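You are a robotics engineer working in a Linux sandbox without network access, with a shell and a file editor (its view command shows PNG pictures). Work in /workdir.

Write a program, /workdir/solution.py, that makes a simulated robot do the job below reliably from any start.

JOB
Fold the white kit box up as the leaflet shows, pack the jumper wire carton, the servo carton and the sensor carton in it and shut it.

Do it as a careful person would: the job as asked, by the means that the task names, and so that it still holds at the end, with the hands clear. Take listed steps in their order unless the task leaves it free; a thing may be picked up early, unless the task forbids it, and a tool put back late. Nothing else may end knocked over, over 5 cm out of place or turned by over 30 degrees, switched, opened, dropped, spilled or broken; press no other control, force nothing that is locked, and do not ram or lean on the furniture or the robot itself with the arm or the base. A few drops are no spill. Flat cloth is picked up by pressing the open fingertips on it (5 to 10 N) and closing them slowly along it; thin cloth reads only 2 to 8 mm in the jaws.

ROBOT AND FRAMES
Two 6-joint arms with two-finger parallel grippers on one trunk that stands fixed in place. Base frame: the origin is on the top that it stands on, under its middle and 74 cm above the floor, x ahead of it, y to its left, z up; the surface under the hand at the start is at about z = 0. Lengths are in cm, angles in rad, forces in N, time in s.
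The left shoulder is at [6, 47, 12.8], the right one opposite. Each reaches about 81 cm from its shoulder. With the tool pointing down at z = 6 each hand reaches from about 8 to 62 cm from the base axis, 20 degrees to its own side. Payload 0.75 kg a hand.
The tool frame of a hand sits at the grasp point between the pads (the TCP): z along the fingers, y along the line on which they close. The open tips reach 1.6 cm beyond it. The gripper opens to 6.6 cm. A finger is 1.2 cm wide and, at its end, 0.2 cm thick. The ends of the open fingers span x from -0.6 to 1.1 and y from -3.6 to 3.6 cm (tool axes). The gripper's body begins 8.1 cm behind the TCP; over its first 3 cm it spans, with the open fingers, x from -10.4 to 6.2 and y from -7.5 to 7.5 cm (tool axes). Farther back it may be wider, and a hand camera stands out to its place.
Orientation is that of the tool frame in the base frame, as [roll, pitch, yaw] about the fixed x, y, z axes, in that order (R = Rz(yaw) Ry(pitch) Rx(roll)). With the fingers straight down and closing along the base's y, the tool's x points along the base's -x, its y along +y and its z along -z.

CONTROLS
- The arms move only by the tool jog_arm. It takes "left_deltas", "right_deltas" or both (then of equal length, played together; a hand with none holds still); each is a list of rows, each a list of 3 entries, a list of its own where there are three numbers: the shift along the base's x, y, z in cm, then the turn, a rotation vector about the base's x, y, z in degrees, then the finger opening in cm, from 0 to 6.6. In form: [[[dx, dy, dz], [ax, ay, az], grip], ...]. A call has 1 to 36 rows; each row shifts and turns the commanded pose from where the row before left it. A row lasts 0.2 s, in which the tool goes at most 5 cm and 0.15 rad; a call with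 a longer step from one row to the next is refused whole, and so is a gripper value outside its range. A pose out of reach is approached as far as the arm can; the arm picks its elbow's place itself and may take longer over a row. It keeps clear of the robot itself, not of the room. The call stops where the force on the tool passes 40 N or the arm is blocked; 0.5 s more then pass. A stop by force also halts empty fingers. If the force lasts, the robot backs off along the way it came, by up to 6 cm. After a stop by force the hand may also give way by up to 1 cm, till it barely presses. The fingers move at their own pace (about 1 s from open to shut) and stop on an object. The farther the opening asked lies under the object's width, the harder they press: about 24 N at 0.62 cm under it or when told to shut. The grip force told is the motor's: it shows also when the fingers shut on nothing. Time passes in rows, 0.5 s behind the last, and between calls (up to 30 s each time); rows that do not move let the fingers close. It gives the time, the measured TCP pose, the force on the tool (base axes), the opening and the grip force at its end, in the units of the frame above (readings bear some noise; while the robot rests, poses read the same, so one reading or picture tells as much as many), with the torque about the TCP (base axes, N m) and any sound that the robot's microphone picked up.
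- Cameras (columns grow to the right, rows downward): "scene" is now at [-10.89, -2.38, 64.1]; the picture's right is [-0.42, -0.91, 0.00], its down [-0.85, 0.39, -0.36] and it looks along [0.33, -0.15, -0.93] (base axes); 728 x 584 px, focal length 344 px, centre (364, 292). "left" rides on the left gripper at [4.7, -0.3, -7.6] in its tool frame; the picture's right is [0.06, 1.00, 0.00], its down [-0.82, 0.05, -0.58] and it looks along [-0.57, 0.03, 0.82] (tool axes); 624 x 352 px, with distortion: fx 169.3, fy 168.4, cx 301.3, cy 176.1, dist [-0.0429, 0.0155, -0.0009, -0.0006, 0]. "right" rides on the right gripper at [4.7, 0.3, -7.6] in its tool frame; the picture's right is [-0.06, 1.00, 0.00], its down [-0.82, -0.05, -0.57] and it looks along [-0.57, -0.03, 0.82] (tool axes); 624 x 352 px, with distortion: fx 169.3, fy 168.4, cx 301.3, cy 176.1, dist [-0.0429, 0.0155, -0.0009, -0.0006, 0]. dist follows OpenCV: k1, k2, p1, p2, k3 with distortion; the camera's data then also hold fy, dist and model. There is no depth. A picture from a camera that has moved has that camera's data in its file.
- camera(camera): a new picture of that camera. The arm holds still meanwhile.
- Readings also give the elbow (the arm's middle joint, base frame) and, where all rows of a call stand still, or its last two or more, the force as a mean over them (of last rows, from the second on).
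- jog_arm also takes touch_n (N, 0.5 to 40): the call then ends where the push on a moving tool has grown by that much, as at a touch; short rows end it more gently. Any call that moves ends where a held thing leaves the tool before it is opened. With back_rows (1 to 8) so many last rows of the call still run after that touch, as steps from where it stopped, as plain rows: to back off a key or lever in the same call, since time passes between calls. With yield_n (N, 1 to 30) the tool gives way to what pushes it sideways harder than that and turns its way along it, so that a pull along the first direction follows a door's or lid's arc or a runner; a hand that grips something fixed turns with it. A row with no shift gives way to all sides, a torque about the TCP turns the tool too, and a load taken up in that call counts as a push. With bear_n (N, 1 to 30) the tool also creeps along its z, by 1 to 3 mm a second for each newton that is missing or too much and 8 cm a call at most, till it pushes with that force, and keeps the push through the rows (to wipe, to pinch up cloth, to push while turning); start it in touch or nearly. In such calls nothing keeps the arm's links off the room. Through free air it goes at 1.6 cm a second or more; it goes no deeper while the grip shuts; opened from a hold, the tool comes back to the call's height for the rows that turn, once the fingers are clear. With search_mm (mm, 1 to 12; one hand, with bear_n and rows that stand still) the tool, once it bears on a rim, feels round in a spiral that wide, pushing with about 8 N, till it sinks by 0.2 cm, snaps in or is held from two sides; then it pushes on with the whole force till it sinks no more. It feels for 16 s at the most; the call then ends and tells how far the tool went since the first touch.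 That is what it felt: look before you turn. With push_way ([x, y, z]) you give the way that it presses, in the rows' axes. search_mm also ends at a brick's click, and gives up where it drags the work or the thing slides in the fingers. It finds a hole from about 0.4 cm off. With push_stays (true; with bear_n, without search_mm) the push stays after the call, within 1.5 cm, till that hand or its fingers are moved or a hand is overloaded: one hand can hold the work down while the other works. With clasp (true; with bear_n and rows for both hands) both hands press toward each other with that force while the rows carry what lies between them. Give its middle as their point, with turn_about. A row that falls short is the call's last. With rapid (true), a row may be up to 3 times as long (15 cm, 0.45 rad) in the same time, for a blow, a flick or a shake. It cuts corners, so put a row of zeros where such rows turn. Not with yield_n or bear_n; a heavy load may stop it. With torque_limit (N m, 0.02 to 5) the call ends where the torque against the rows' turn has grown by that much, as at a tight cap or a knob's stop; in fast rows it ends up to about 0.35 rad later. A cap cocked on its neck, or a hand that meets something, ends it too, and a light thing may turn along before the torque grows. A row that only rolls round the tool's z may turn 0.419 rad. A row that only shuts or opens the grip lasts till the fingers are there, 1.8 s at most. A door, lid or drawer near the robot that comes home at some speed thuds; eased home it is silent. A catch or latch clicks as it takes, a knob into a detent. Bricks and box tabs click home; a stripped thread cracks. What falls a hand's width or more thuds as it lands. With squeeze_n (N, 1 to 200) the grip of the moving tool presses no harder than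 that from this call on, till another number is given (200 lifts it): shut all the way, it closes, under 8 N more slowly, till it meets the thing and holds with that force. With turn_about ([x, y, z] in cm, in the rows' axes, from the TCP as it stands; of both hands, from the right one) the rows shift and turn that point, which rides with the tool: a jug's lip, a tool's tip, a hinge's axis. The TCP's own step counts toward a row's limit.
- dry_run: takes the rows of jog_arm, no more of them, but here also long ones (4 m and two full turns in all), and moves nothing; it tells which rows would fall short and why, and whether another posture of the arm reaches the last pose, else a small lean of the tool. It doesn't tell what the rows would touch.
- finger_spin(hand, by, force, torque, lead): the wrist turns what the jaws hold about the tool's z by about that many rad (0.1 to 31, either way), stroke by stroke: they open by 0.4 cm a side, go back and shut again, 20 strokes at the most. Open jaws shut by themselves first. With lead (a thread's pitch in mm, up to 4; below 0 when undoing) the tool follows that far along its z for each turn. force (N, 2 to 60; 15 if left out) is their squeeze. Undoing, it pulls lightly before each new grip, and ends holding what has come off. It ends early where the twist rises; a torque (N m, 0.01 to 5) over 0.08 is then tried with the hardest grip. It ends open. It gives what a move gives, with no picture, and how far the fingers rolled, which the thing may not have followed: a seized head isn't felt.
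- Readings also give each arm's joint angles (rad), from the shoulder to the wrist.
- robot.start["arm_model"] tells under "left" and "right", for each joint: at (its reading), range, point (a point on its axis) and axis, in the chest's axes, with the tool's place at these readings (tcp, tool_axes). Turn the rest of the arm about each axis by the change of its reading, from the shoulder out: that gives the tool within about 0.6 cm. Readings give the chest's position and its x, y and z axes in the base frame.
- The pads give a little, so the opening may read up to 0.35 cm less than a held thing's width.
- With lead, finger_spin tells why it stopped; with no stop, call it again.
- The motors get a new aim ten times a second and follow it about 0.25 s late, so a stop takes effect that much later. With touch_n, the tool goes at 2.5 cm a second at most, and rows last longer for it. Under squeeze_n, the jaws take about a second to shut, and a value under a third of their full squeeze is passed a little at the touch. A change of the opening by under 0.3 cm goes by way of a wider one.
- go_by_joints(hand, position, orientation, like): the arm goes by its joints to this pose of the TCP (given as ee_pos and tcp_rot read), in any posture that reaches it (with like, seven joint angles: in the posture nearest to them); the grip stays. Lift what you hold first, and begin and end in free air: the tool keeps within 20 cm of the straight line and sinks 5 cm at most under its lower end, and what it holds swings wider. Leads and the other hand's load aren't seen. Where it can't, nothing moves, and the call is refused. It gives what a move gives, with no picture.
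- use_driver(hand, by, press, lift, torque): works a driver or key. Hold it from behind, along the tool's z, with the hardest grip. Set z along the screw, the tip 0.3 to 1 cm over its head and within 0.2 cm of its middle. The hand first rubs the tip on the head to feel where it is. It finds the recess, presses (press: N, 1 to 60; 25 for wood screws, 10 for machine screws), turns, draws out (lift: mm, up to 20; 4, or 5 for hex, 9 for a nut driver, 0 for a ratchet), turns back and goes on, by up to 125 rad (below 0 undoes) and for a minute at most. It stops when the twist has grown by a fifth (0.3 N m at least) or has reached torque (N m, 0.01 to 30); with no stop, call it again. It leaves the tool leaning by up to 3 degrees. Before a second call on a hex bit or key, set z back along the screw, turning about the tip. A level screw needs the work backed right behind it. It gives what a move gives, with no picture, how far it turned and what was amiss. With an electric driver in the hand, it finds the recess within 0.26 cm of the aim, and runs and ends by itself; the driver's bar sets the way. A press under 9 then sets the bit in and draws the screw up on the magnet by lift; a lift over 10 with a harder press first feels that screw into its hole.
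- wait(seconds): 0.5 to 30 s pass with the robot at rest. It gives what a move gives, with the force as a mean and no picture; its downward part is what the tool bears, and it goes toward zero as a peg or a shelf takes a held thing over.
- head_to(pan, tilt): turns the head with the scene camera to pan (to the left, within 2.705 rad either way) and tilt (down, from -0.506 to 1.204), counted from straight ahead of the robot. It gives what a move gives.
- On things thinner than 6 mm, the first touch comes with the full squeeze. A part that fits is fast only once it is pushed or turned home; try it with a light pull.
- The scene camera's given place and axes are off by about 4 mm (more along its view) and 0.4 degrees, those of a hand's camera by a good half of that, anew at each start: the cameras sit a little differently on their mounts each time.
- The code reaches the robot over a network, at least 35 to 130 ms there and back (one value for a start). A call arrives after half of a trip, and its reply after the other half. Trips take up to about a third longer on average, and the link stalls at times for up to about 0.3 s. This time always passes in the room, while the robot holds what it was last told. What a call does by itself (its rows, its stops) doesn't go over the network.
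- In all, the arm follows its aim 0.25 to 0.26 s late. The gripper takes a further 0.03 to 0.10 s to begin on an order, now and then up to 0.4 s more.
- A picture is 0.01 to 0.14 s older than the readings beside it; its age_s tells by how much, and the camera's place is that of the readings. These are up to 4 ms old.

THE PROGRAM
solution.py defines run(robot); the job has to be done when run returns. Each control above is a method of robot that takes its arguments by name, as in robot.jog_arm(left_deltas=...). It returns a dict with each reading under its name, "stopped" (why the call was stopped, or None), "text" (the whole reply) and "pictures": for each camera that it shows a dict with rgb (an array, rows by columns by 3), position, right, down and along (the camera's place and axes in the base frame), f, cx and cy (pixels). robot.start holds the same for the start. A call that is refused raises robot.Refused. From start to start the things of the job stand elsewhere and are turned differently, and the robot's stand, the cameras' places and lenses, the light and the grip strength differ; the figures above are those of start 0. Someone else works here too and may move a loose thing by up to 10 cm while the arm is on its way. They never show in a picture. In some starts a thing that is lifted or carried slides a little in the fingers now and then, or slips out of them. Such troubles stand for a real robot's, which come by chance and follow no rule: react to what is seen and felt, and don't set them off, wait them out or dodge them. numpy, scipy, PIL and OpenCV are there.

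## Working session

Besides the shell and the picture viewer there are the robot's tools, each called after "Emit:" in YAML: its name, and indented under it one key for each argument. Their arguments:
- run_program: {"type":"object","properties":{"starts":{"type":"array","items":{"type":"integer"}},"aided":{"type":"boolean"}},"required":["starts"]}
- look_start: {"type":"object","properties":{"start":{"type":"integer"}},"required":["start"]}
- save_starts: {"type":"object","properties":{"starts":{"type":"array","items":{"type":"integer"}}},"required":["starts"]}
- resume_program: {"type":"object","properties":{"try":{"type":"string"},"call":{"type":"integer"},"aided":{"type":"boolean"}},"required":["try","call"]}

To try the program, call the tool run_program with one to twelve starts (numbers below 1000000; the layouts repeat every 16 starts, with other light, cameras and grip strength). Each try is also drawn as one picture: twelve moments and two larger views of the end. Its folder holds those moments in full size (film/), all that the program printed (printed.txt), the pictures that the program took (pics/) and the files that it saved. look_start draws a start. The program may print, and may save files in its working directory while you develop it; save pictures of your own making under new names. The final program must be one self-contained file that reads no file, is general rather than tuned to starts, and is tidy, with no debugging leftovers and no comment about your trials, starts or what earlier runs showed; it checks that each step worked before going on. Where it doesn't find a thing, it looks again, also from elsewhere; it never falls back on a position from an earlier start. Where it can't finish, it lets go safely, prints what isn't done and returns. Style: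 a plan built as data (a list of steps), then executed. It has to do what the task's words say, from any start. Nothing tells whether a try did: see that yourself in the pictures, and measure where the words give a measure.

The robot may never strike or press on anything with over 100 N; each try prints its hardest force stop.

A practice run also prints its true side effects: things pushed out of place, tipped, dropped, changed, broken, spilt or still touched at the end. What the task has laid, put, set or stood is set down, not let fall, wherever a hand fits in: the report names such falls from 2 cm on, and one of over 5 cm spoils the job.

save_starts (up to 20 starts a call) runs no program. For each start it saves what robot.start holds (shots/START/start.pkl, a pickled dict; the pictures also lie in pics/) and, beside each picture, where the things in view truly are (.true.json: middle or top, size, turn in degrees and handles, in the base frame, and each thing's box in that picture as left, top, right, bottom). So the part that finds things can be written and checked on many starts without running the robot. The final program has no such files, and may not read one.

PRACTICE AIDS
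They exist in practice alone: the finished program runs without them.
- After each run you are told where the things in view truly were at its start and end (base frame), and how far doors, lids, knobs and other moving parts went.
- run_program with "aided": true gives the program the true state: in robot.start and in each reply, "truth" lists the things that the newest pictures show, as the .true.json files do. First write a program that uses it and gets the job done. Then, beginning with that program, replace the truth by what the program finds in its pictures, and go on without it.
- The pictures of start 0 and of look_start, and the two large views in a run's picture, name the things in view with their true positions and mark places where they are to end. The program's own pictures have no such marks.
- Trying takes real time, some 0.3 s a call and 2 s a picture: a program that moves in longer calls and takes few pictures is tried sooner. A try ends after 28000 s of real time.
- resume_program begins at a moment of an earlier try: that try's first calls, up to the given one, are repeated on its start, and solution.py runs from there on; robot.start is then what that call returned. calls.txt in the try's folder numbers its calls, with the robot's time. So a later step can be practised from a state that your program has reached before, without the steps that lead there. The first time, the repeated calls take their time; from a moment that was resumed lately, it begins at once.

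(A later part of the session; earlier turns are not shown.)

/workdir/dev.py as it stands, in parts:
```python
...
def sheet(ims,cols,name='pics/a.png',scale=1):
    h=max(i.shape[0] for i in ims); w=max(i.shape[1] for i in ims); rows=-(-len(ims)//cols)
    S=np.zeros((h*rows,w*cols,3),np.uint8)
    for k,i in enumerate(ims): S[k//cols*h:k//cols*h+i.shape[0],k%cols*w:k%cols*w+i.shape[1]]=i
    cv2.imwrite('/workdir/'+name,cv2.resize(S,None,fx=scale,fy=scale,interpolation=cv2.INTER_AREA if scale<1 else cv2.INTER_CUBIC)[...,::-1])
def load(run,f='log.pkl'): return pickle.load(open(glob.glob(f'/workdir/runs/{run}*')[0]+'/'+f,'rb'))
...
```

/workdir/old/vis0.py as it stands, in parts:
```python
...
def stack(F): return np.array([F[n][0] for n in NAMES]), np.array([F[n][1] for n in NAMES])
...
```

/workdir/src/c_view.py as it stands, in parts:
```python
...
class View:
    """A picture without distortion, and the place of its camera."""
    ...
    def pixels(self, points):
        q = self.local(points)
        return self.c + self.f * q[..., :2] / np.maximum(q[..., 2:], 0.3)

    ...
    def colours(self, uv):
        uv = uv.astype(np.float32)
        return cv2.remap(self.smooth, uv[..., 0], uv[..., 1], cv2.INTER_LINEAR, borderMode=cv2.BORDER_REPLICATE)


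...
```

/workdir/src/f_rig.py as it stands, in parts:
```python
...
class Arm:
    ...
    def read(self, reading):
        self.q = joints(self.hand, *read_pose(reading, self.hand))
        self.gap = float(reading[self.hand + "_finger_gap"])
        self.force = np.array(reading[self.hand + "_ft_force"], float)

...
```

Emit:
run_program:
  starts: [8,9,10,11,12,13,14,15]
  aided: true

```text
start 8: the program ran to its end; ended at 5 s after 5 calls; force stops 0; side effects: none; picture: runs/042_start8/film.png
truly, at the start (base frame, cm): white kit box middle [16.2, 4.1, 0.2], turned 2.0 degrees; jumper wire carton middle [15.5, -23.6, 0.9], turned 105.0 degrees; white kit box inside top [16.2, 4.3, 0.3], turned 2.0 degrees; servo carton middle [3.6, -19.5, 1.0], turned -101.0 degrees; sensor carton middle [27.7, -23.1, 1.0], turned 96.0 degrees; label printer power button middle [48.1, -40.2, 8.3], slid to -0.0 (shut 0.0, open 0.2); label printer middle [56.9, -37.0, 6.5], turned -92.0 degrees; box leaflet middle [43.9, 20.5, 13.3], turned -102.0 degrees; tape dispenser middle [62.5, 60.0, 3.6], turned -87.0 degrees; white kit box right lid wing middle [25.9, 26.8, 0.2], turned to 0.0 degrees (shut 90.0, open 0.0); white kit box lid flap middle [14.8, 36.2, 0.2], turned to 0.0 degrees (shut 90.0, open 0.0); white kit box lid middle [15.2, 26.0, 0.2], turned to -0.0 degrees (shut 90.0, open 0.0); white kit box inner wall middle [16.9, -12.9, 0.2], turned to 0.0 degrees (shut 90.0, open 0.0); white kit box right back ear middle [27.4, 15.7, 0.2], turned to 0.0 degrees (shut 90.0, open 0.0); white kit box right front ear middle [28.3, -6.7, 0.2], turned to -0.0 degrees (shut 90.0, open 0.0)
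truly, at the end (base frame, cm): white kit box middle [16.2, 4.1, 0.2], turned 2.0 degrees; jumper wire carton middle [15.5, -23.6, 0.9], turned 105.0 degrees; white kit box inside top [16.2, 4.3, 0.3], turned 2.0 degrees; servo carton middle [3.6, -19.5, 1.0], turned -101.0 degrees; sensor carton middle [27.7, -23.1, 1.0], turned 96.0 degrees; white kit box lid flap middle [14.8, 36.2, 0.2], turned to 0.0 degrees (shut 90.0, open 0.0); white kit box right lid wing middle [25.9, 26.8, 0.2], turned to 0.0 degrees (shut 90.0, open 0.0); label printer power button middle [48.1, -40.2, 8.3], slid to -0.0 (shut 0.0, open 0.2); white kit box lid middle [15.2, 26.0, 0.2], turned to -0.0 degrees (shut 90.0, open 0.0); white kit box left lid wing middle [4.5, 25.9, 0.2], turned to 0.0 degrees (shut 90.0, open 0.0); box leaflet middle [43.9, 20.5, 13.3], turned -102.0 degrees; white kit box right back ear middle [27.4, 15.7, 0.2], turned to 0.0 degrees (shut 90.0, open 0.0); white kit box back wall middle [15.7, 15.3, 0.2], turned to 0.0 degrees (shut 90.0, open 0.0); label printer middle [56.9, -37.0, 6.5], turned -92.0 degrees; white kit box inner wall middle [16.9, -12.9, 0.2], turned to 0.0 degrees (shut 90.0, open 0.0); white kit box left back ear middle [4.0, 14.7, 0.2], turned to 0.0 degrees (shut 90.0, open 0.0)
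truly, parts that move: label printer power button slides from 0 (shut) to 2 (open) mm: -0 at the start, -0 to -0 on the way, -0 at the end; white kit box right lid wing turns from 90 (shut) to 0 (open) degrees: 0 at the start, 0 to 0 on the way, 0 at the end; white kit box lid flap turns from 90 (shut) to 0 (open) degrees: 0 at the start, 0 to 0 on the way, 0 at the end; white kit box lid turns from 90 (shut) to 0 (open) degrees: -0 at the start, -0 to -0 on the way, -0 at the end; white kit box inner wall turns from 90 (shut) to 0 (open) degrees: 0 at the start, 0 to 0 on the way, 0 at the end; white kit box right back ear turns from 90 (shut) to 0 (open) degrees: 0 at the start, 0 to 0 on the way, 0 at the end; white kit box right front ear turns from 90 (shut) to 0 (open) degrees: -0 at the start, -0 to -0 on the way, -0 at the end; white kit box left lid wing turns from 90 (shut) to 0 (open) degrees: 0 at the start, 0 to 0 on the way, 0 at the end

start 9: the program ran to its end; ended at 5 s after 5 calls; force stops 0; side effects: none; picture: runs/042_start9/film.png
truly, at the start (base frame, cm): white kit box middle [5.8, 18.9, 0.2], turned 21.0 degrees; jumper wire carton middle [5.4, -13.5, 0.9], turned -39.0 degrees; white kit box inside top [5.8, 19.0, 0.3], turned 21.0 degrees; servo carton middle [9.8, -23.6, 1.0], turned 174.0 degrees; sensor carton middle [31.8, -8.1, 1.0], turned -96.0 degrees; box leaflet middle [36.7, 23.8, 13.3], turned -94.0 degrees; label printer power button middle [43.1, -35.2, 8.3], slid to -0.0 (shut 0.0, open 0.2); white kit box right front ear middle [20.8, 12.5, 0.2], turned to -0.0 degrees (shut 90.0, open 0.0); label printer middle [51.9, -32.0, 6.5], turned -92.0 degrees; white kit box right side middle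 [16.8, 23.0, 0.2], turned to 0.0 degrees (shut 90.0, open 0.0); white kit box wall top middle [10.9, 5.7, 0.2], turned to -0.0 degrees (shut 90.0, open 0.0); white kit box inner wall middle [11.9, 3.0, 0.2], turned to -0.0 degrees (shut 90.0, open 0.0); white kit box front wall middle [9.8, 8.4, 0.2], turned to -0.0 degrees (shut 90.0, open 0.0); white kit box right back ear middle [12.8, 33.5, 0.2], turned to 0.0 degrees (shut 90.0, open 0.0); white kit box left front ear middle [-1.1, 4.2, 0.2], turned to -0.0 degrees (shut 90.0, open 0.0); white kit box back wall middle [1.8, 29.4, 0.2], turned to -0.0 degrees (shut 90.0, open 0.0)
truly, at the end (base frame, cm): white kit box middle [5.8, 18.9, 0.2], turned 21.0 degrees; jumper wire carton middle [5.4, -13.5, 0.9], turned -39.0 degrees; white kit box inside top [5.8, 19.0, 0.3], turned 21.0 degrees; servo carton middle [9.8, -23.6, 1.0], turned 174.0 degrees; sensor carton middle [31.8, -8.1, 1.0], turned -96.0 degrees; white kit box right lid wing middle [7.9, 43.5, 0.2], turned to 0.0 degrees (shut 90.0, open 0.0); label printer power button middle [43.1, -35.2, 8.3], slid to -0.0 (shut 0.0, open 0.2); white kit box right back ear middle [12.8, 33.5, 0.2], turned to 0.0 degrees (shut 90.0, open 0.0); box leaflet middle [36.7, 23.8, 13.3], turned -94.0 degrees; white kit box right side middle [16.8, 23.0, 0.2], turned to 0.0 degrees (shut 90.0, open 0.0); white kit box lid middle [-2.0, 39.4, 0.2], turned to 0.0 degrees (shut 90.0, open 0.0); white kit box back wall middle [1.8, 29.4, 0.2], turned to -0.0 degrees (shut 90.0, open 0.0); label printer middle [51.9, -32.0, 6.5], turned -92.0 degrees; white kit box right front ear middle [20.8, 12.5, 0.2], turned to -0.0 degrees (shut 90.0, open 0.0); white kit box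 left lid wing middle [-12.1, 35.9, 0.2], turned to 0.0 degrees (shut 90.0, open 0.0); white kit box left back ear middle [-9.1, 25.1, 0.2], turned to 0.0 degrees (shut 90.0, open 0.0)
truly, parts that move: label printer power button slides from 0 (shut) to 2 (open) mm: -0 at the start, -0 to -0 on the way, -0 at the end; white kit box right front ear turns from 90 (shut) to 0 (open) degrees: -0 at the start, -0 to -0 on the way, -0 at the end; white kit box right side turns from 90 (shut) to 0 (open) degrees: 0 at the start, 0 to 0 on the way, 0 at the end; white kit box wall top turns from 90 (shut) to 0 (open) degrees: -0 at the start, -0 to -0 on the way, -0 at the end; white kit box inner wall turns from 90 (shut) to 0 (open) degrees: -0 at the start, -0 to -0 on the way, -0 at the end; white kit box front wall turns from 90 (shut) to 0 (open) degrees: -0 at the start, -0 to -0 on the way, -0 at the end; white kit box right back ear turns from 90 (shut) to 0 (open) degrees: 0 at the start, 0 to 0 on the way, 0 at the end; white kit box left front ear turns from 90 (shut) to 0 (open) degrees: -0 at the start, -0 to -0 on the way, -0 at the end

start 10: the program ran to its end; ended at 6 s after 5 calls; force stops 0; side effects: none; picture: runs/042_start10/film.png
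truly, at the start (base frame, cm): white kit box middle [14.5, -20.1, 0.2], turned -155.0 degrees; jumper wire carton middle [1.6, 15.2, 0.9], turned -109.0 degrees; white kit box inside top [14.6, -20.2, 0.3], turned -155.0 degrees; servo carton middle [17.4, 7.2, 1.0], turned 154.0 degrees; sensor carton middle [30.9, 11.1, 1.0], turned 46.0 degrees; white kit box left front ear middle [20.3, -4.9, 0.2], turned to -0.0 degrees (shut 90.0, open 0.0); white kit box left side middle [25.1, -15.1, 0.2], turned to 0.0 degrees (shut 90.0, open 0.0); white kit box left back ear middle [29.8, -25.2, 0.2], turned to 0.0 degrees (shut 90.0, open 0.0); white kit box left lid wing middle [33.6, -35.7, 0.2], turned to 0.0 degrees (shut 90.0, open 0.0); white kit box back wall middle [19.3, -30.2, 0.2], turned to -0.0 degrees (shut 90.0, open 0.0); white kit box lid middle [23.8, -39.9, 0.2], turned to 0.0 degrees (shut 90.0, open 0.0); white kit box front wall middle [9.7, -9.9, 0.2], turned to -0.0 degrees (shut 90.0, open 0.0); white kit box wall top middle [8.5, -7.3, 0.2], turned to -0.0 degrees (shut 90.0, open 0.0); white kit box inner wall middle [7.3, -4.7, 0.2], turned to -0.0 degrees (shut 90.0, open 0.0); white kit box lid flap middle [28.2, -49.2, 0.2], turned to 0.0 degrees (shut 90.0, open 0.0); white kit box right back ear middle [8.6, -35.2, 0.2], turned to 0.0 degrees (shut 90.0, open 0.0)
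truly, at the end (base frame, cm): white kit box middle [14.5, -20.1, 0.2], turned -155.0 degrees; jumper wire carton middle [1.6, 15.2, 0.9], turned -109.0 degrees; white kit box inside top [14.6, -20.2, 0.3], turned -155.0 degrees; servo carton middle [17.4, 7.2, 1.0], turned 154.0 degrees; sensor carton middle [30.9, 11.1, 1.0], turned 46.0 degrees; white kit box lid middle [23.8, -39.9, 0.2], turned to 0.0 degrees (shut 90.0, open 0.0); white kit box right lid wing middle [14.3, -44.8, 0.2], turned to 0.0 degrees (shut 90.0, open 0.0); white kit box lid flap middle [28.2, -49.2, 0.2], turned to 0.0 degrees (shut 90.0, open 0.0); white kit box back wall middle [19.3, -30.2, 0.2], turned to -0.0 degrees (shut 90.0, open 0.0); white kit box left lid wing middle [33.6, -35.7, 0.2], turned to 0.0 degrees (shut 90.0, open 0.0); white kit box right back ear middle [8.6, -35.2, 0.2], turned to 0.0 degrees (shut 90.0, open 0.0); white kit box left back ear middle [29.8, -25.2, 0.2], turned to 0.0 degrees (shut 90.0, open 0.0); white kit box right side middle [3.9, -25.1, 0.2], turned to 0.0 degrees (shut 90.0, open 0.0); white kit box left side middle [25.1, -15.1, 0.2], turned to 0.0 degrees (shut 90.0, open 0.0); white kit box front wall middle [9.7, -9.9, 0.2], turned to -0.0 degrees (shut 90.0, open 0.0); label printer power button middle [-18.0, 35.2, 8.3], slid to -0.0 (shut 0.0, open 0.2)
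truly, parts that move: white kit box left front ear turns from 90 (shut) to 0 (open) degrees: -0 at the start, -0 to -0 on the way, -0 at the end; white kit box left side turns from 90 (shut) to 0 (open) degrees: 0 at the start, 0 to 0 on the way, 0 at the end; white kit box left back ear turns from 90 (shut) to 0 (open) degrees: 0 at the start, 0 to 0 on the way, 0 at the end; white kit box left lid wing turns from 90 (shut) to 0 (open) degrees: 0 at the start, 0 to 0 on the way, 0 at the end; white kit box back wall turns from 90 (shut) to 0 (open) degrees: -0 at the start, -0 to -0 on the way, -0 at the end; white kit box lid turns from 90 (shut) to 0 (open) degrees: 0 at the start, 0 to 0 on the way, 0 at the end; white kit box front wall turns from 90 (shut) to 0 (open) degrees: -0 at the start, -0 to -0 on the way, -0 at the end; white kit box wall top turns from 90 (shut) to 0 (open) degrees: -0 at the start, -0 to -0 on the way, -0 at the end

start 11: the program ran to its end; ended at 6 s after 5 calls; force stops 0; side effects: none; picture: runs/042_start11/film.png
truly, at the start (base frame, cm): white kit box middle [21.5, -9.0, 0.2], turned 169.0 degrees; jumper wire carton middle [17.0, 19.0, 0.9], turned 63.0 degrees; white kit box inside top [21.5, -9.2, 0.3], turned 169.0 degrees; servo carton middle [33.4, 22.4, 1.0], turned -151.0 degrees; sensor carton middle [0.1, 13.8, 1.0], turned 147.0 degrees; white kit box left side middle [33.0, -11.2, 0.2], turned to 0.0 degrees (shut 90.0, open 0.0); white kit box left front ear middle [35.1, -0.2, 0.2], turned to -0.0 degrees (shut 90.0, open 0.0); white kit box left back ear middle [30.9, -22.2, 0.2], turned to 0.0 degrees (shut 90.0, open 0.0); white kit box front wall middle [23.6, 2.0, 0.2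], turned to -0.0 degrees (shut 90.0, open 0.0); white kit box wall top middle [24.2, 4.8, 0.2], turned to -0.0 degrees (shut 90.0, open 0.0); white kit box back wall middle [19.4, -20.0, 0.2], turned to -0.0 degrees (shut 90.0, open 0.0); white kit box inner wall middle [24.7, 7.6, 0.2], turned to -0.0 degrees (shut 90.0, open 0.0); white kit box right side middle [10.0, -6.8, 0.2], turned to 0.0 degrees (shut 90.0, open 0.0); white kit box left lid wing middle [27.8, -32.9, 0.2], turned to 0.0 degrees (shut 90.0, open 0.0); white kit box right front ear middle [12.2, 4.3, 0.2], turned to -0.0 degrees (shut 90.0, open 0.0); white kit box lid middle [17.4, -30.5, 0.2], turned to 0.0 degrees (shut 90.0, open 0.0)
truly, at the end (base frame, cm): white kit box middle [21.5, -9.0, 0.2], turned 169.0 degrees; jumper wire carton middle [17.0, 19.0, 0.9], turned 63.0 degrees; white kit box inside top [21.5, -9.2, 0.3], turned 169.0 degrees; servo carton middle [33.4, 22.4, 1.0], turned -151.0 degrees; sensor carton middle [0.1, 13.8, 1.0], turned 147.0 degrees; white kit box lid flap middle [15.4, -40.6, 0.2], turned to 0.0 degrees (shut 90.0, open 0.0); white kit box left lid wing middle [27.8, -32.9, 0.2], turned to 0.0 degrees (shut 90.0, open 0.0); white kit box lid middle [17.4, -30.5, 0.2], turned to 0.0 degrees (shut 90.0, open 0.0); white kit box right lid wing middle [6.8, -28.8, 0.2], turned to 0.0 degrees (shut 90.0, open 0.0); white kit box left back ear middle [30.9, -22.2, 0.2], turned to 0.0 degrees (shut 90.0, open 0.0); white kit box back wall middle [19.4, -20.0, 0.2], turned to -0.0 degrees (shut 90.0, open 0.0); white kit box right back ear middle [7.9, -17.8, 0.2], turned to 0.0 degrees (shut 90.0, open 0.0); label printer power button middle [-13.0, 35.2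, 8.3], slid to -0.0 (shut 0.0, open 0.2); white kit box left side middle [33.0, -11.2, 0.2], turned to 0.0 degrees (shut 90.0, open 0.0); white kit box inner wall middle [24.7, 7.6, 0.2], turned to -0.0 degrees (shut 90.0, open 0.0)
truly, parts that move: white kit box left side turns from 90 (shut) to 0 (open) degrees: 0 at the start, 0 to 0 on the way, 0 at the end; white kit box left front ear turns from 90 (shut) to 0 (open) degrees: -0 at the start, -0 to -0 on the way, -0 at the end; white kit box left back ear turns from 90 (shut) to 0 (open) degrees: 0 at the start, 0 to 0 on the way, 0 at the end; white kit box front wall turns from 90 (shut) to 0 (open) degrees: -0 at the start, -0 to -0 on the way, -0 at the end; white kit box wall top turns from 90 (shut) to 0 (open) degrees: -0 at the start, -0 to -0 on the way, -0 at the end; white kit box back wall turns from 90 (shut) to 0 (open) degrees: -0 at the start, -0 to -0 on the way, -0 at the end; white kit box inner wall turns from 90 (shut) to 0 (open) degrees: -0 at the start, -0 to -0 on the way, -0 at the end; white kit box right side turns from 90 (shut) to 0 (open) degrees: 0 at the start, 0 to 0 on the way, 0 at the end

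start 12: the program ran to its end; ended at 5 s after 5 calls; force stops 0; side effects: none; picture: runs/042_start12/film.png
truly, at the start (base frame, cm): white kit box middle [23.5, -13.5, 0.2], turned 177.0 degrees; jumper wire carton middle [20.2, 21.8, 0.9], turned 170.0 degrees; white kit box inside top [23.5, -13.6, 0.3], turned 177.0 degrees; servo carton middle [29.6, 11.6, 1.0], turned 106.0 degrees; sensor carton middle [-0.1, 14.7, 1.0], turned 62.0 degrees; white kit box front wall middle [24.1, -2.3, 0.2], turned to -0.0 degrees (shut 90.0, open 0.0); white kit box left side middle [35.2, -14.0, 0.2], turned to 0.0 degrees (shut 90.0, open 0.0); white kit box left front ear middle [35.8, -2.8, 0.2], turned to -0.0 degrees (shut 90.0, open 0.0); white kit box wall top middle [24.2, 0.6, 0.2], turned to -0.0 degrees (shut 90.0, open 0.0); white kit box inner wall middle [24.3, 3.5, 0.2], turned to -0.0 degrees (shut 90.0, open 0.0); white kit box right side middle [11.8, -12.9, 0.2], turned to 0.0 degrees (shut 90.0, open 0.0); white kit box right front ear middle [12.4, -1.7, 0.2], turned to -0.0 degrees (shut 90.0, open 0.0); white kit box back wall middle [23.0, -24.7, 0.2], turned to -0.0 degrees (shut 90.0, open 0.0); white kit box left back ear middle [34.7, -25.2, 0.2], turned to 0.0 degrees (shut 90.0, open 0.0); white kit box right back ear middle [11.3, -24.1, 0.2], turned to 0.0 degrees (shut 90.0, open 0.0); white kit box lid middle [22.5, -35.4, 0.2], turned to 0.0 degrees (shut 90.0, open 0.0)
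truly, at the end (base frame, cm): white kit box middle [23.5, -13.5, 0.2], turned 177.0 degrees; jumper wire carton middle [20.2, 21.8, 0.9], turned 170.0 degrees; white kit box inside top [23.5, -13.6, 0.3], turned 177.0 degrees; servo carton middle [29.6, 11.6, 1.0], turned 106.0 degrees; sensor carton middle [-0.1, 14.7, 1.0], turned 62.0 degrees; white kit box lid flap middle [22.0, -45.6, 0.2], turned to 0.0 degrees (shut 90.0, open 0.0); white kit box lid middle [22.5, -35.4, 0.2], turned to 0.0 degrees (shut 90.0, open 0.0); white kit box right lid wing middle [11.8, -35.2, 0.2], turned to 0.0 degrees (shut 90.0, open 0.0); white kit box left lid wing middle [33.2, -36.2, 0.2], turned to 0.0 degrees (shut 90.0, open 0.0); white kit box back wall middle [23.0, -24.7, 0.2], turned to -0.0 degrees (shut 90.0, open 0.0); white kit box right back ear middle [11.3, -24.1, 0.2], turned to 0.0 degrees (shut 90.0, open 0.0); white kit box left back ear middle [34.7, -25.2, 0.2], turned to 0.0 degrees (shut 90.0, open 0.0); white kit box right side middle [11.8, -12.9, 0.2], turned to 0.0 degrees (shut 90.0, open 0.0); white kit box left side middle [35.2, -14.0, 0.2], turned to 0.0 degrees (shut 90.0, open 0.0); label printer power button middle [-18.0, 40.2, 8.3], slid to -0.0 (shut 0.0, open 0.2)
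truly, parts that move: white kit box front wall turns from 90 (shut) to 0 (open) degrees: -0 at the start, -0 to -0 on the way, -0 at the end; white kit box left side turns from 90 (shut) to 0 (open) degrees: 0 at the start, 0 to 0 on the way, 0 at the end; white kit box left front ear turns from 90 (shut) to 0 (open) degrees: -0 at the start, -0 to -0 on the way, -0 at the end; white kit box wall top turns from 90 (shut) to 0 (open) degrees: -0 at the start, -0 to -0 on the way, -0 at the end; white kit box inner wall turns from 90 (shut) to 0 (open) degrees: -0 at the start, -0 to -0 on the way, -0 at the end; white kit box right side turns from 90 (shut) to 0 (open) degrees: 0 at the start, 0 to 0 on the way, 0 at the end; white kit box right front ear turns from 90 (shut) to 0 (open) degrees: -0 at the start, -0 to -0 on the way, -0 at the end; white kit box back wall turns from 90 (shut) to 0 (open) degrees: -0 at the start, -0 to -0 on the way, -0 at the end

start 13: the program ran to its end; ended at 6 s after 5 calls; force stops 0; side effects: none; picture: runs/042_start13/film.png
truly, at the start (base frame, cm): white kit box middle [18.2, 14.4, 0.2], turned -1.0 degrees; jumper wire carton middle [11.3, -16.4, 0.9], turned -61.0 degrees; white kit box inside top [18.2, 14.6, 0.3], turned -1.0 degrees; servo carton middle [1.3, -18.0, 1.0], turned -139.0 degrees; sensor carton middle [31.7, -15.8, 1.0], turned 161.0 degrees; box leaflet middle [48.7, 17.8, 13.3], turned -70.0 degrees; white kit box right side middle [29.9, 14.3, 0.2], turned to 0.0 degrees (shut 90.0, open 0.0); white kit box right front ear middle [29.8, 3.0, 0.2], turned to -0.0 degrees (shut 90.0, open 0.0); white kit box inner wall middle [18.0, -2.5, 0.2], turned to -0.0 degrees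 (shut 90.0, open 0.0); white kit box right back ear middle [30.1, 25.5, 0.2], turned to 0.0 degrees (shut 90.0, open 0.0); white kit box front wall middle [18.1, 3.2, 0.2], turned to -0.0 degrees (shut 90.0, open 0.0); white kit box wall top middle [18.0, 0.3, 0.2], turned to -0.0 degrees (shut 90.0, open 0.0); white kit box back wall middle [18.4, 25.7, 0.2], turned to -0.0 degrees (shut 90.0, open 0.0); label printer power button middle [48.1, -40.2, 8.3], slid to -0.0 (shut 0.0, open 0.2); white kit box right lid wing middle [29.2, 36.6, 0.2], turned to 0.0 degrees (shut 90.0, open 0.0); white kit box left side middle [6.5, 14.6, 0.2], turned to 0.0 degrees (shut 90.0, open 0.0)
truly, at the end (base frame, cm): white kit box middle [18.2, 14.4, 0.2], turned -1.0 degrees; jumper wire carton middle [11.3, -16.4, 0.9], turned -61.0 degrees; white kit box inside top [18.2, 14.6, 0.3], turned -1.0 degrees; servo carton middle [1.3, -18.0, 1.0], turned -139.0 degrees; sensor carton middle [31.7, -15.8, 1.0], turned 161.0 degrees; white kit box lid flap middle [18.6, 46.6, 0.2], turned to 0.0 degrees (shut 90.0, open 0.0); white kit box lid middle [18.5, 36.4, 0.2], turned to 0.0 degrees (shut 90.0, open 0.0); white kit box right lid wing middle [29.2, 36.6, 0.2], turned to 0.0 degrees (shut 90.0, open 0.0); white kit box left lid wing middle [7.8, 36.8, 0.2], turned to 0.0 degrees (shut 90.0, open 0.0); white kit box back wall middle [18.4, 25.7, 0.2], turned to -0.0 degrees (shut 90.0, open 0.0); label printer power button middle [48.1, -40.2, 8.3], slid to -0.0 (shut 0.0, open 0.2); white kit box right back ear middle [30.1, 25.5, 0.2], turned to 0.0 degrees (shut 90.0, open 0.0); white kit box left back ear middle [6.7, 25.8, 0.2], turned to 0.0 degrees (shut 90.0, open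 0.0); white kit box right side middle [29.9, 14.3, 0.2], turned to 0.0 degrees (shut 90.0, open 0.0); label printer middle [56.9, -37.0, 6.5], turned -92.0 degrees; box leaflet middle [48.7, 17.8, 13.3], turned -70.0 degrees
truly, parts that move: white kit box right side turns from 90 (shut) to 0 (open) degrees: 0 at the start, 0 to 0 on the way, 0 at the end; white kit box right front ear turns from 90 (shut) to 0 (open) degrees: -0 at the start, -0 to -0 on the way, -0 at the end; white kit box inner wall turns from 90 (shut) to 0 (open) degrees: -0 at the start, -0 to -0 on the way, -0 at the end; white kit box right back ear turns from 90 (shut) to 0 (open) degrees: 0 at the start, 0 to 0 on the way, 0 at the end; white kit box front wall turns from 90 (shut) to 0 (open) degrees: -0 at the start, -0 to -0 on the way, -0 at the end; white kit box wall top turns from 90 (shut) to 0 (open) degrees: -0 at the start, -0 to -0 on the way, -0 at the end; white kit box back wall turns from 90 (shut) to 0 (open) degrees: -0 at the start, -0 to -0 on the way, -0 at the end; label printer power button slides from 0 (shut) to 2 (open) mm: -0 at the start, -0 to -0 on the way, -0 at the end

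start 14: the program ran to its end; ended at 6 s after 5 calls; force stops 0; side effects: none; picture: runs/042_start14/film.png
truly, at the start (base frame, cm): white kit box middle [7.4, -15.7, 0.2], turned -179.0 degrees; jumper wire carton middle [8.3, 24.8, 0.9], turned -42.0 degrees; white kit box inside top [7.4, -15.9, 0.3], turned -179.0 degrees; servo carton middle [19.3, 14.7, 1.0], turned 166.0 degrees; sensor carton middle [0.9, 11.0, 1.0], turned -106.0 degrees; white kit box left side middle [19.1, -15.5, 0.2], turned to 0.0 degrees (shut 90.0, open 0.0); white kit box left front ear middle [18.9, -4.3, 0.2], turned to -0.0 degrees (shut 90.0, open 0.0); white kit box left back ear middle [19.3, -26.7, 0.2], turned to 0.0 degrees (shut 90.0, open 0.0); white kit box front wall middle [7.2, -4.5, 0.2], turned to -0.0 degrees (shut 90.0, open 0.0); white kit box wall top middle [7.1, -1.6, 0.2], turned to -0.0 degrees (shut 90.0, open 0.0); white kit box inner wall middle [7.1, 1.2, 0.2], turned to -0.0 degrees (shut 90.0, open 0.0); white kit box back wall middle [7.6, -26.9, 0.2], turned to -0.0 degrees (shut 90.0, open 0.0); white kit box left lid wing middle [18.5, -37.8, 0.2], turned to 0.0 degrees (shut 90.0, open 0.0); white kit box lid middle [7.8, -37.6, 0.2], turned to 0.0 degrees (shut 90.0, open 0.0); white kit box right side middle [-4.3, -15.9, 0.2], turned to 0.0 degrees (shut 90.0, open 0.0); white kit box right front ear middle [-4.5, -4.7, 0.2], turned to -0.0 degrees (shut 90.0, open 0.0)
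truly, at the end (base frame, cm): white kit box middle [7.4, -15.7, 0.2], turned -179.0 degrees; jumper wire carton middle [8.3, 24.8, 0.9], turned -42.0 degrees; white kit box inside top [7.4, -15.9, 0.3], turned -179.0 degrees; servo carton middle [19.3, 14.7, 1.0], turned 166.0 degrees; sensor carton middle [0.9, 11.0, 1.0], turned -106.0 degrees; white kit box left lid wing middle [18.5, -37.8, 0.2], turned to 0.0 degrees (shut 90.0, open 0.0); white kit box lid middle [7.8, -37.6, 0.2], turned to 0.0 degrees (shut 90.0, open 0.0); white kit box left back ear middle [19.3, -26.7, 0.2], turned to 0.0 degrees (shut 90.0, open 0.0); white kit box back wall middle [7.6, -26.9, 0.2], turned to -0.0 degrees (shut 90.0, open 0.0); white kit box right lid wing middle [-2.9, -38.2, 0.2], turned to 0.0 degrees (shut 90.0, open 0.0); white kit box left side middle [19.1, -15.5, 0.2], turned to 0.0 degrees (shut 90.0, open 0.0); white kit box right back ear middle [-4.1, -27.1, 0.2], turned to 0.0 degrees (shut 90.0, open 0.0)
truly, parts that move: white kit box left side turns from 90 (shut) to 0 (open) degrees: 0 at the start, 0 to 0 on the way, 0 at the end; white kit box left front ear turns from 90 (shut) to 0 (open) degrees: -0 at the start, -0 to -0 on the way, -0 at the end; white kit box left back ear turns from 90 (shut) to 0 (open) degrees: 0 at the start, 0 to 0 on the way, 0 at the end; white kit box front wall turns from 90 (shut) to 0 (open) degrees: -0 at the start, -0 to -0 on the way, -0 at the end; white kit box wall top turns from 90 (shut) to 0 (open) degrees: -0 at the start, -0 to -0 on the way, -0 at the end; white kit box inner wall turns from 90 (shut) to 0 (open) degrees: -0 at the start, -0 to -0 on the way, -0 at the end; white kit box back wall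 turns from 90 (shut) to 0 (open) degrees: -0 at the start, -0 to -0 on the way, -0 at the end; white kit box left lid wing turns from 90 (shut) to 0 (open) degrees: 0 at the start, 0 to 0 on the way, 0 at the end

start 15: the program ran to its end; ended at 6 s after 5 calls; force stops 0; side effects: none; picture: runs/042_start15/film.png
truly, at the start (base frame, cm): white kit box middle [1.4, 18.8, 0.2], turned -9.0 degrees; jumper wire carton middle [16.9, -19.2, 0.9], turned 63.0 degrees; white kit box inside top [1.5, 18.9, 0.3], turned -9.0 degrees; servo carton middle [3.8, -12.8, 1.0], turned -65.0 degrees; sensor carton middle [18.1, -0.1, 1.0], turned -113.0 degrees; box leaflet middle [39.2, 32.3, 13.3], turned -104.0 degrees; label printer power button middle [43.1, -35.2, 8.3], slid to -0.0 (shut 0.0, open 0.2); label printer middle [51.9, -32.0, 6.5], turned -92.0 degrees; white kit box right side middle [13.0, 16.9, 0.2], turned to 0.0 degrees (shut 90.0, open 0.0); white kit box right front ear middle [11.3, 5.8, 0.2], turned to -0.0 degrees (shut 90.0, open 0.0); white kit box right back ear middle [14.7, 28.0, 0.2], turned to 0.0 degrees (shut 90.0, open 0.0); white kit box right lid wing middle [15.4, 39.1, 0.2], turned to 0.0 degrees (shut 90.0, open 0.0); white kit box back wall middle [3.2, 29.9, 0.2], turned to -0.0 degrees (shut 90.0, open 0.0); white kit box inner wall middle [-1.2, 2.0, 0.2], turned to -0.0 degrees (shut 90.0, open 0.0); white kit box wall top middle [-0.8, 4.8, 0.2], turned to -0.0 degrees (shut 90.0, open 0.0); white kit box front wall middle [-0.3, 7.7, 0.2], turned to -0.0 degrees (shut 90.0, open 0.0)
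truly, at the end (base frame, cm): white kit box middle [1.4, 18.8, 0.2], turned -9.0 degrees; jumper wire carton middle [16.9, -19.2, 0.9], turned 63.0 degrees; white kit box inside top [1.5, 18.9, 0.3], turned -9.0 degrees; servo carton middle [3.8, -12.8, 1.0], turned -65.0 degrees; sensor carton middle [18.1, -0.1, 1.0], turned -113.0 degrees; white kit box right lid wing middle [15.4, 39.1, 0.2], turned to 0.0 degrees (shut 90.0, open 0.0); box leaflet middle [39.2, 32.3, 13.3], turned -104.0 degrees; label printer power button middle [43.1, -35.2, 8.3], slid to -0.0 (shut 0.0, open 0.2); white kit box lid middle [4.8, 40.4, 0.2], turned to 0.0 degrees (shut 90.0, open 0.0); white kit box right back ear middle [14.7, 28.0, 0.2], turned to 0.0 degrees (shut 90.0, open 0.0); white kit box back wall middle [3.2, 29.9, 0.2], turned to -0.0 degrees (shut 90.0, open 0.0); label printer middle [51.9, -32.0, 6.5], turned -92.0 degrees; white kit box left lid wing middle [-5.7, 42.4, 0.2], turned to 0.0 degrees (shut 90.0, open 0.0); white kit box right side middle [13.0, 16.9, 0.2], turned to 0.0 degrees (shut 90.0, open 0.0); white kit box left back ear middle [-8.4, 31.6, 0.2], turned to 0.0 degrees (shut 90.0, open 0.0); eighth socket switch middle [63.6, 48.5, 33.7], turned to 7.0 degrees (shut -7.0, open 7.0)
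truly, parts that move: label printer power button slides from 0 (shut) to 2 (open) mm: -0 at the start, -0 to -0 on the way, -0 at the end; white kit box right side turns from 90 (shut) to 0 (open) degrees: 0 at the start, 0 to 0 on the way, 0 at the end; white kit box right front ear turns from 90 (shut) to 0 (open) degrees: -0 at the start, -0 to -0 on the way, -0 at the end; white kit box right back ear turns from 90 (shut) to 0 (open) degrees: 0 at the start, 0 to 0 on the way, 0 at the end; white kit box right lid wing turns from 90 (shut) to 0 (open) degrees: 0 at the start, 0 to 0 on the way, 0 at the end; white kit box back wall turns from 90 (shut) to 0 (open) degrees: -0 at the start, -0 to -0 on the way, -0 at the end; white kit box inner wall turns from 90 (shut) to 0 (open) degrees: -0 at the start, -0 to -0 on the way, -0 at the end; white kit box wall top turns from 90 (shut) to 0 (open) degrees: -0 at the start, -0 to -0 on the way, -0 at the end
```

```bash
cd /workdir; python3 - <<'E'
exec(open('/workdir/dev.py').read())
ims=[]
for k in range(16):
    L=pickle.load(open(f'/workdir/runs/{41+k//8:03d}_start{k}/log.pkl','rb'))[-1]; v=View(L['pic'])
    g=np.stack(np.meshgrid(np.arange(60,-60,-1/3),np.arange(65,-25,-1/3)),-1)[...,::-1]; P=np.concatenate([g,np.zeros(g.shape[:2]+(1,))],-1)
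    im=v.colours(v.pixels(P)).astype(np.uint8); cv2.putText(im,str(k),(5,20),0,0.7,(255,255,0),2); ims.append(im)
sheet(ims,4)
E
```

```text
(no output)
```

View /workdir/pics/a.png

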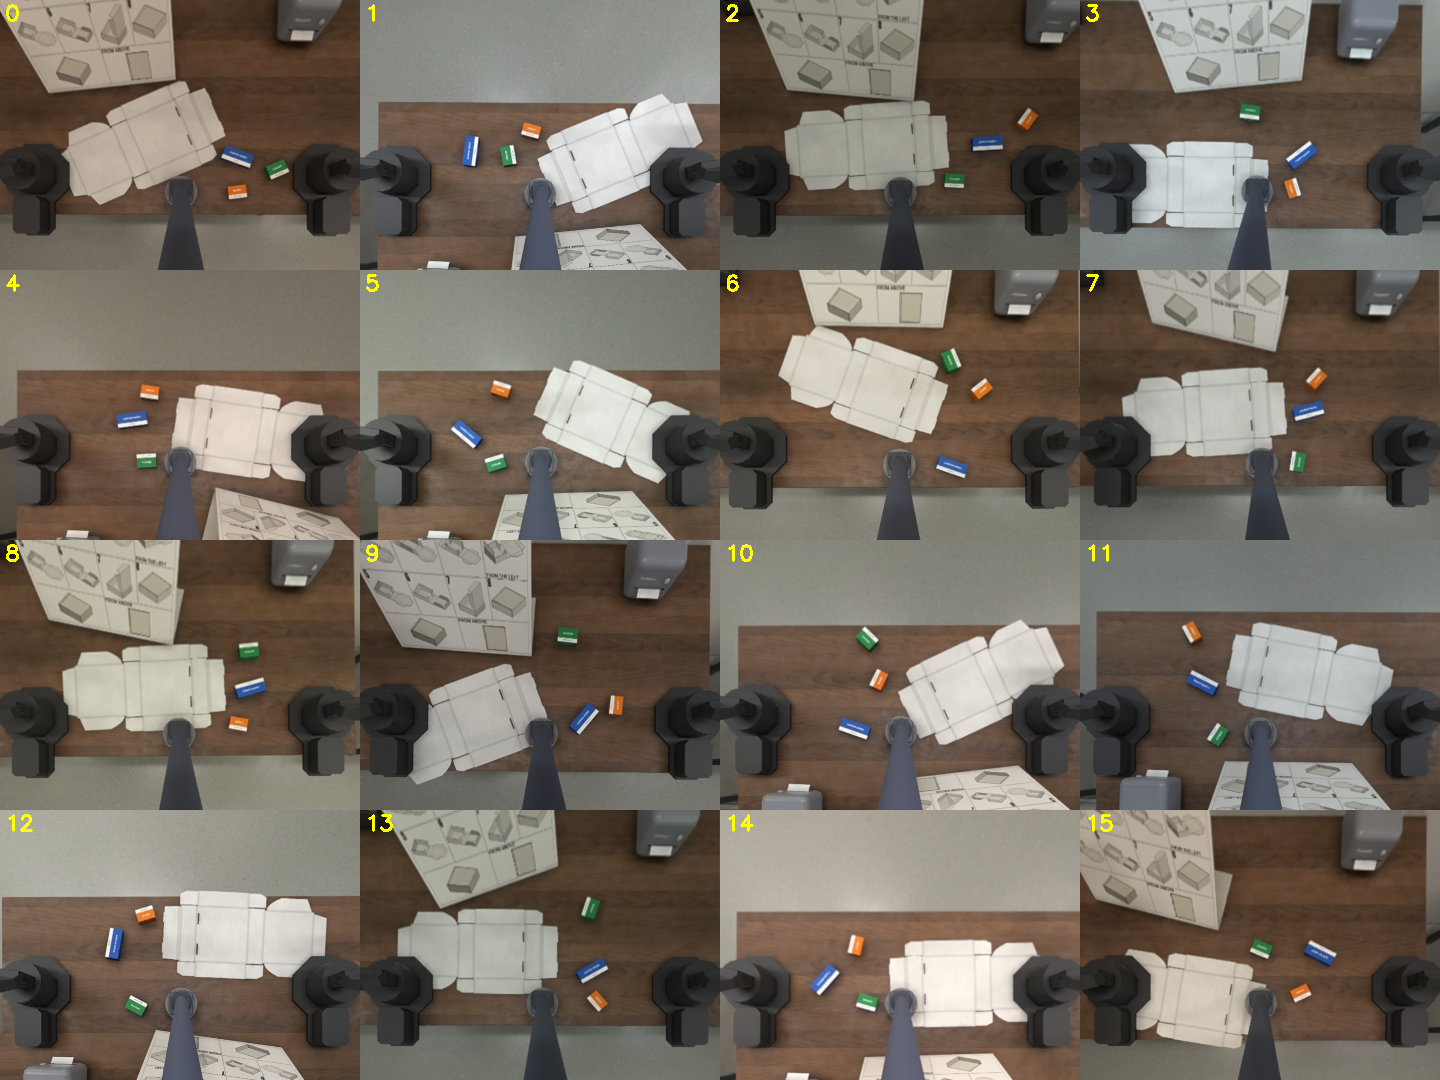

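```bash
cd /workdir; wc -l src/*.py exp/*.py; cat mk; cat last
```

```text
  112 src/a_geom.py
  101 src/b_box.py
  116 src/c_view.py
  149 src/d_belief.py
   83 src/e_room.py
  181 src/f_rig.py
   49 src/g_site.py
   89 src/h_hands.py
  153 src/i_fold.py
   93 src/x_dev.py
    5 exp/d1.py
   21 exp/e1.py
    9 exp/e10.py
    6 exp/e11.py
    3 exp/e12.py
   12 exp/e13.py
    5 exp/e14.py
   22 exp/e2.py
   21 exp/e3.py
   14 exp/e4.py
   24 exp/e5.py
    8 exp/e6.py
   21 exp/e7.py
    7 exp/e8.py
   22 exp/e9.py
 1326 total
#!/bin/bash
cd /workdir; cat src/[a-w]_*.py src/x_dev.py exp/$1.py > solution.py; python3 -m py_compile solution.py
#!/bin/bash
n=$(ls /workdir/runs | tail -1 | cut -c1-3)
for d in /workdir/runs/${n}_*; do echo "== $d"; cp $d/state.pkl /workdir/state.pkl 2>/dev/null; cut -c1-230 $d/out.txt; done
```

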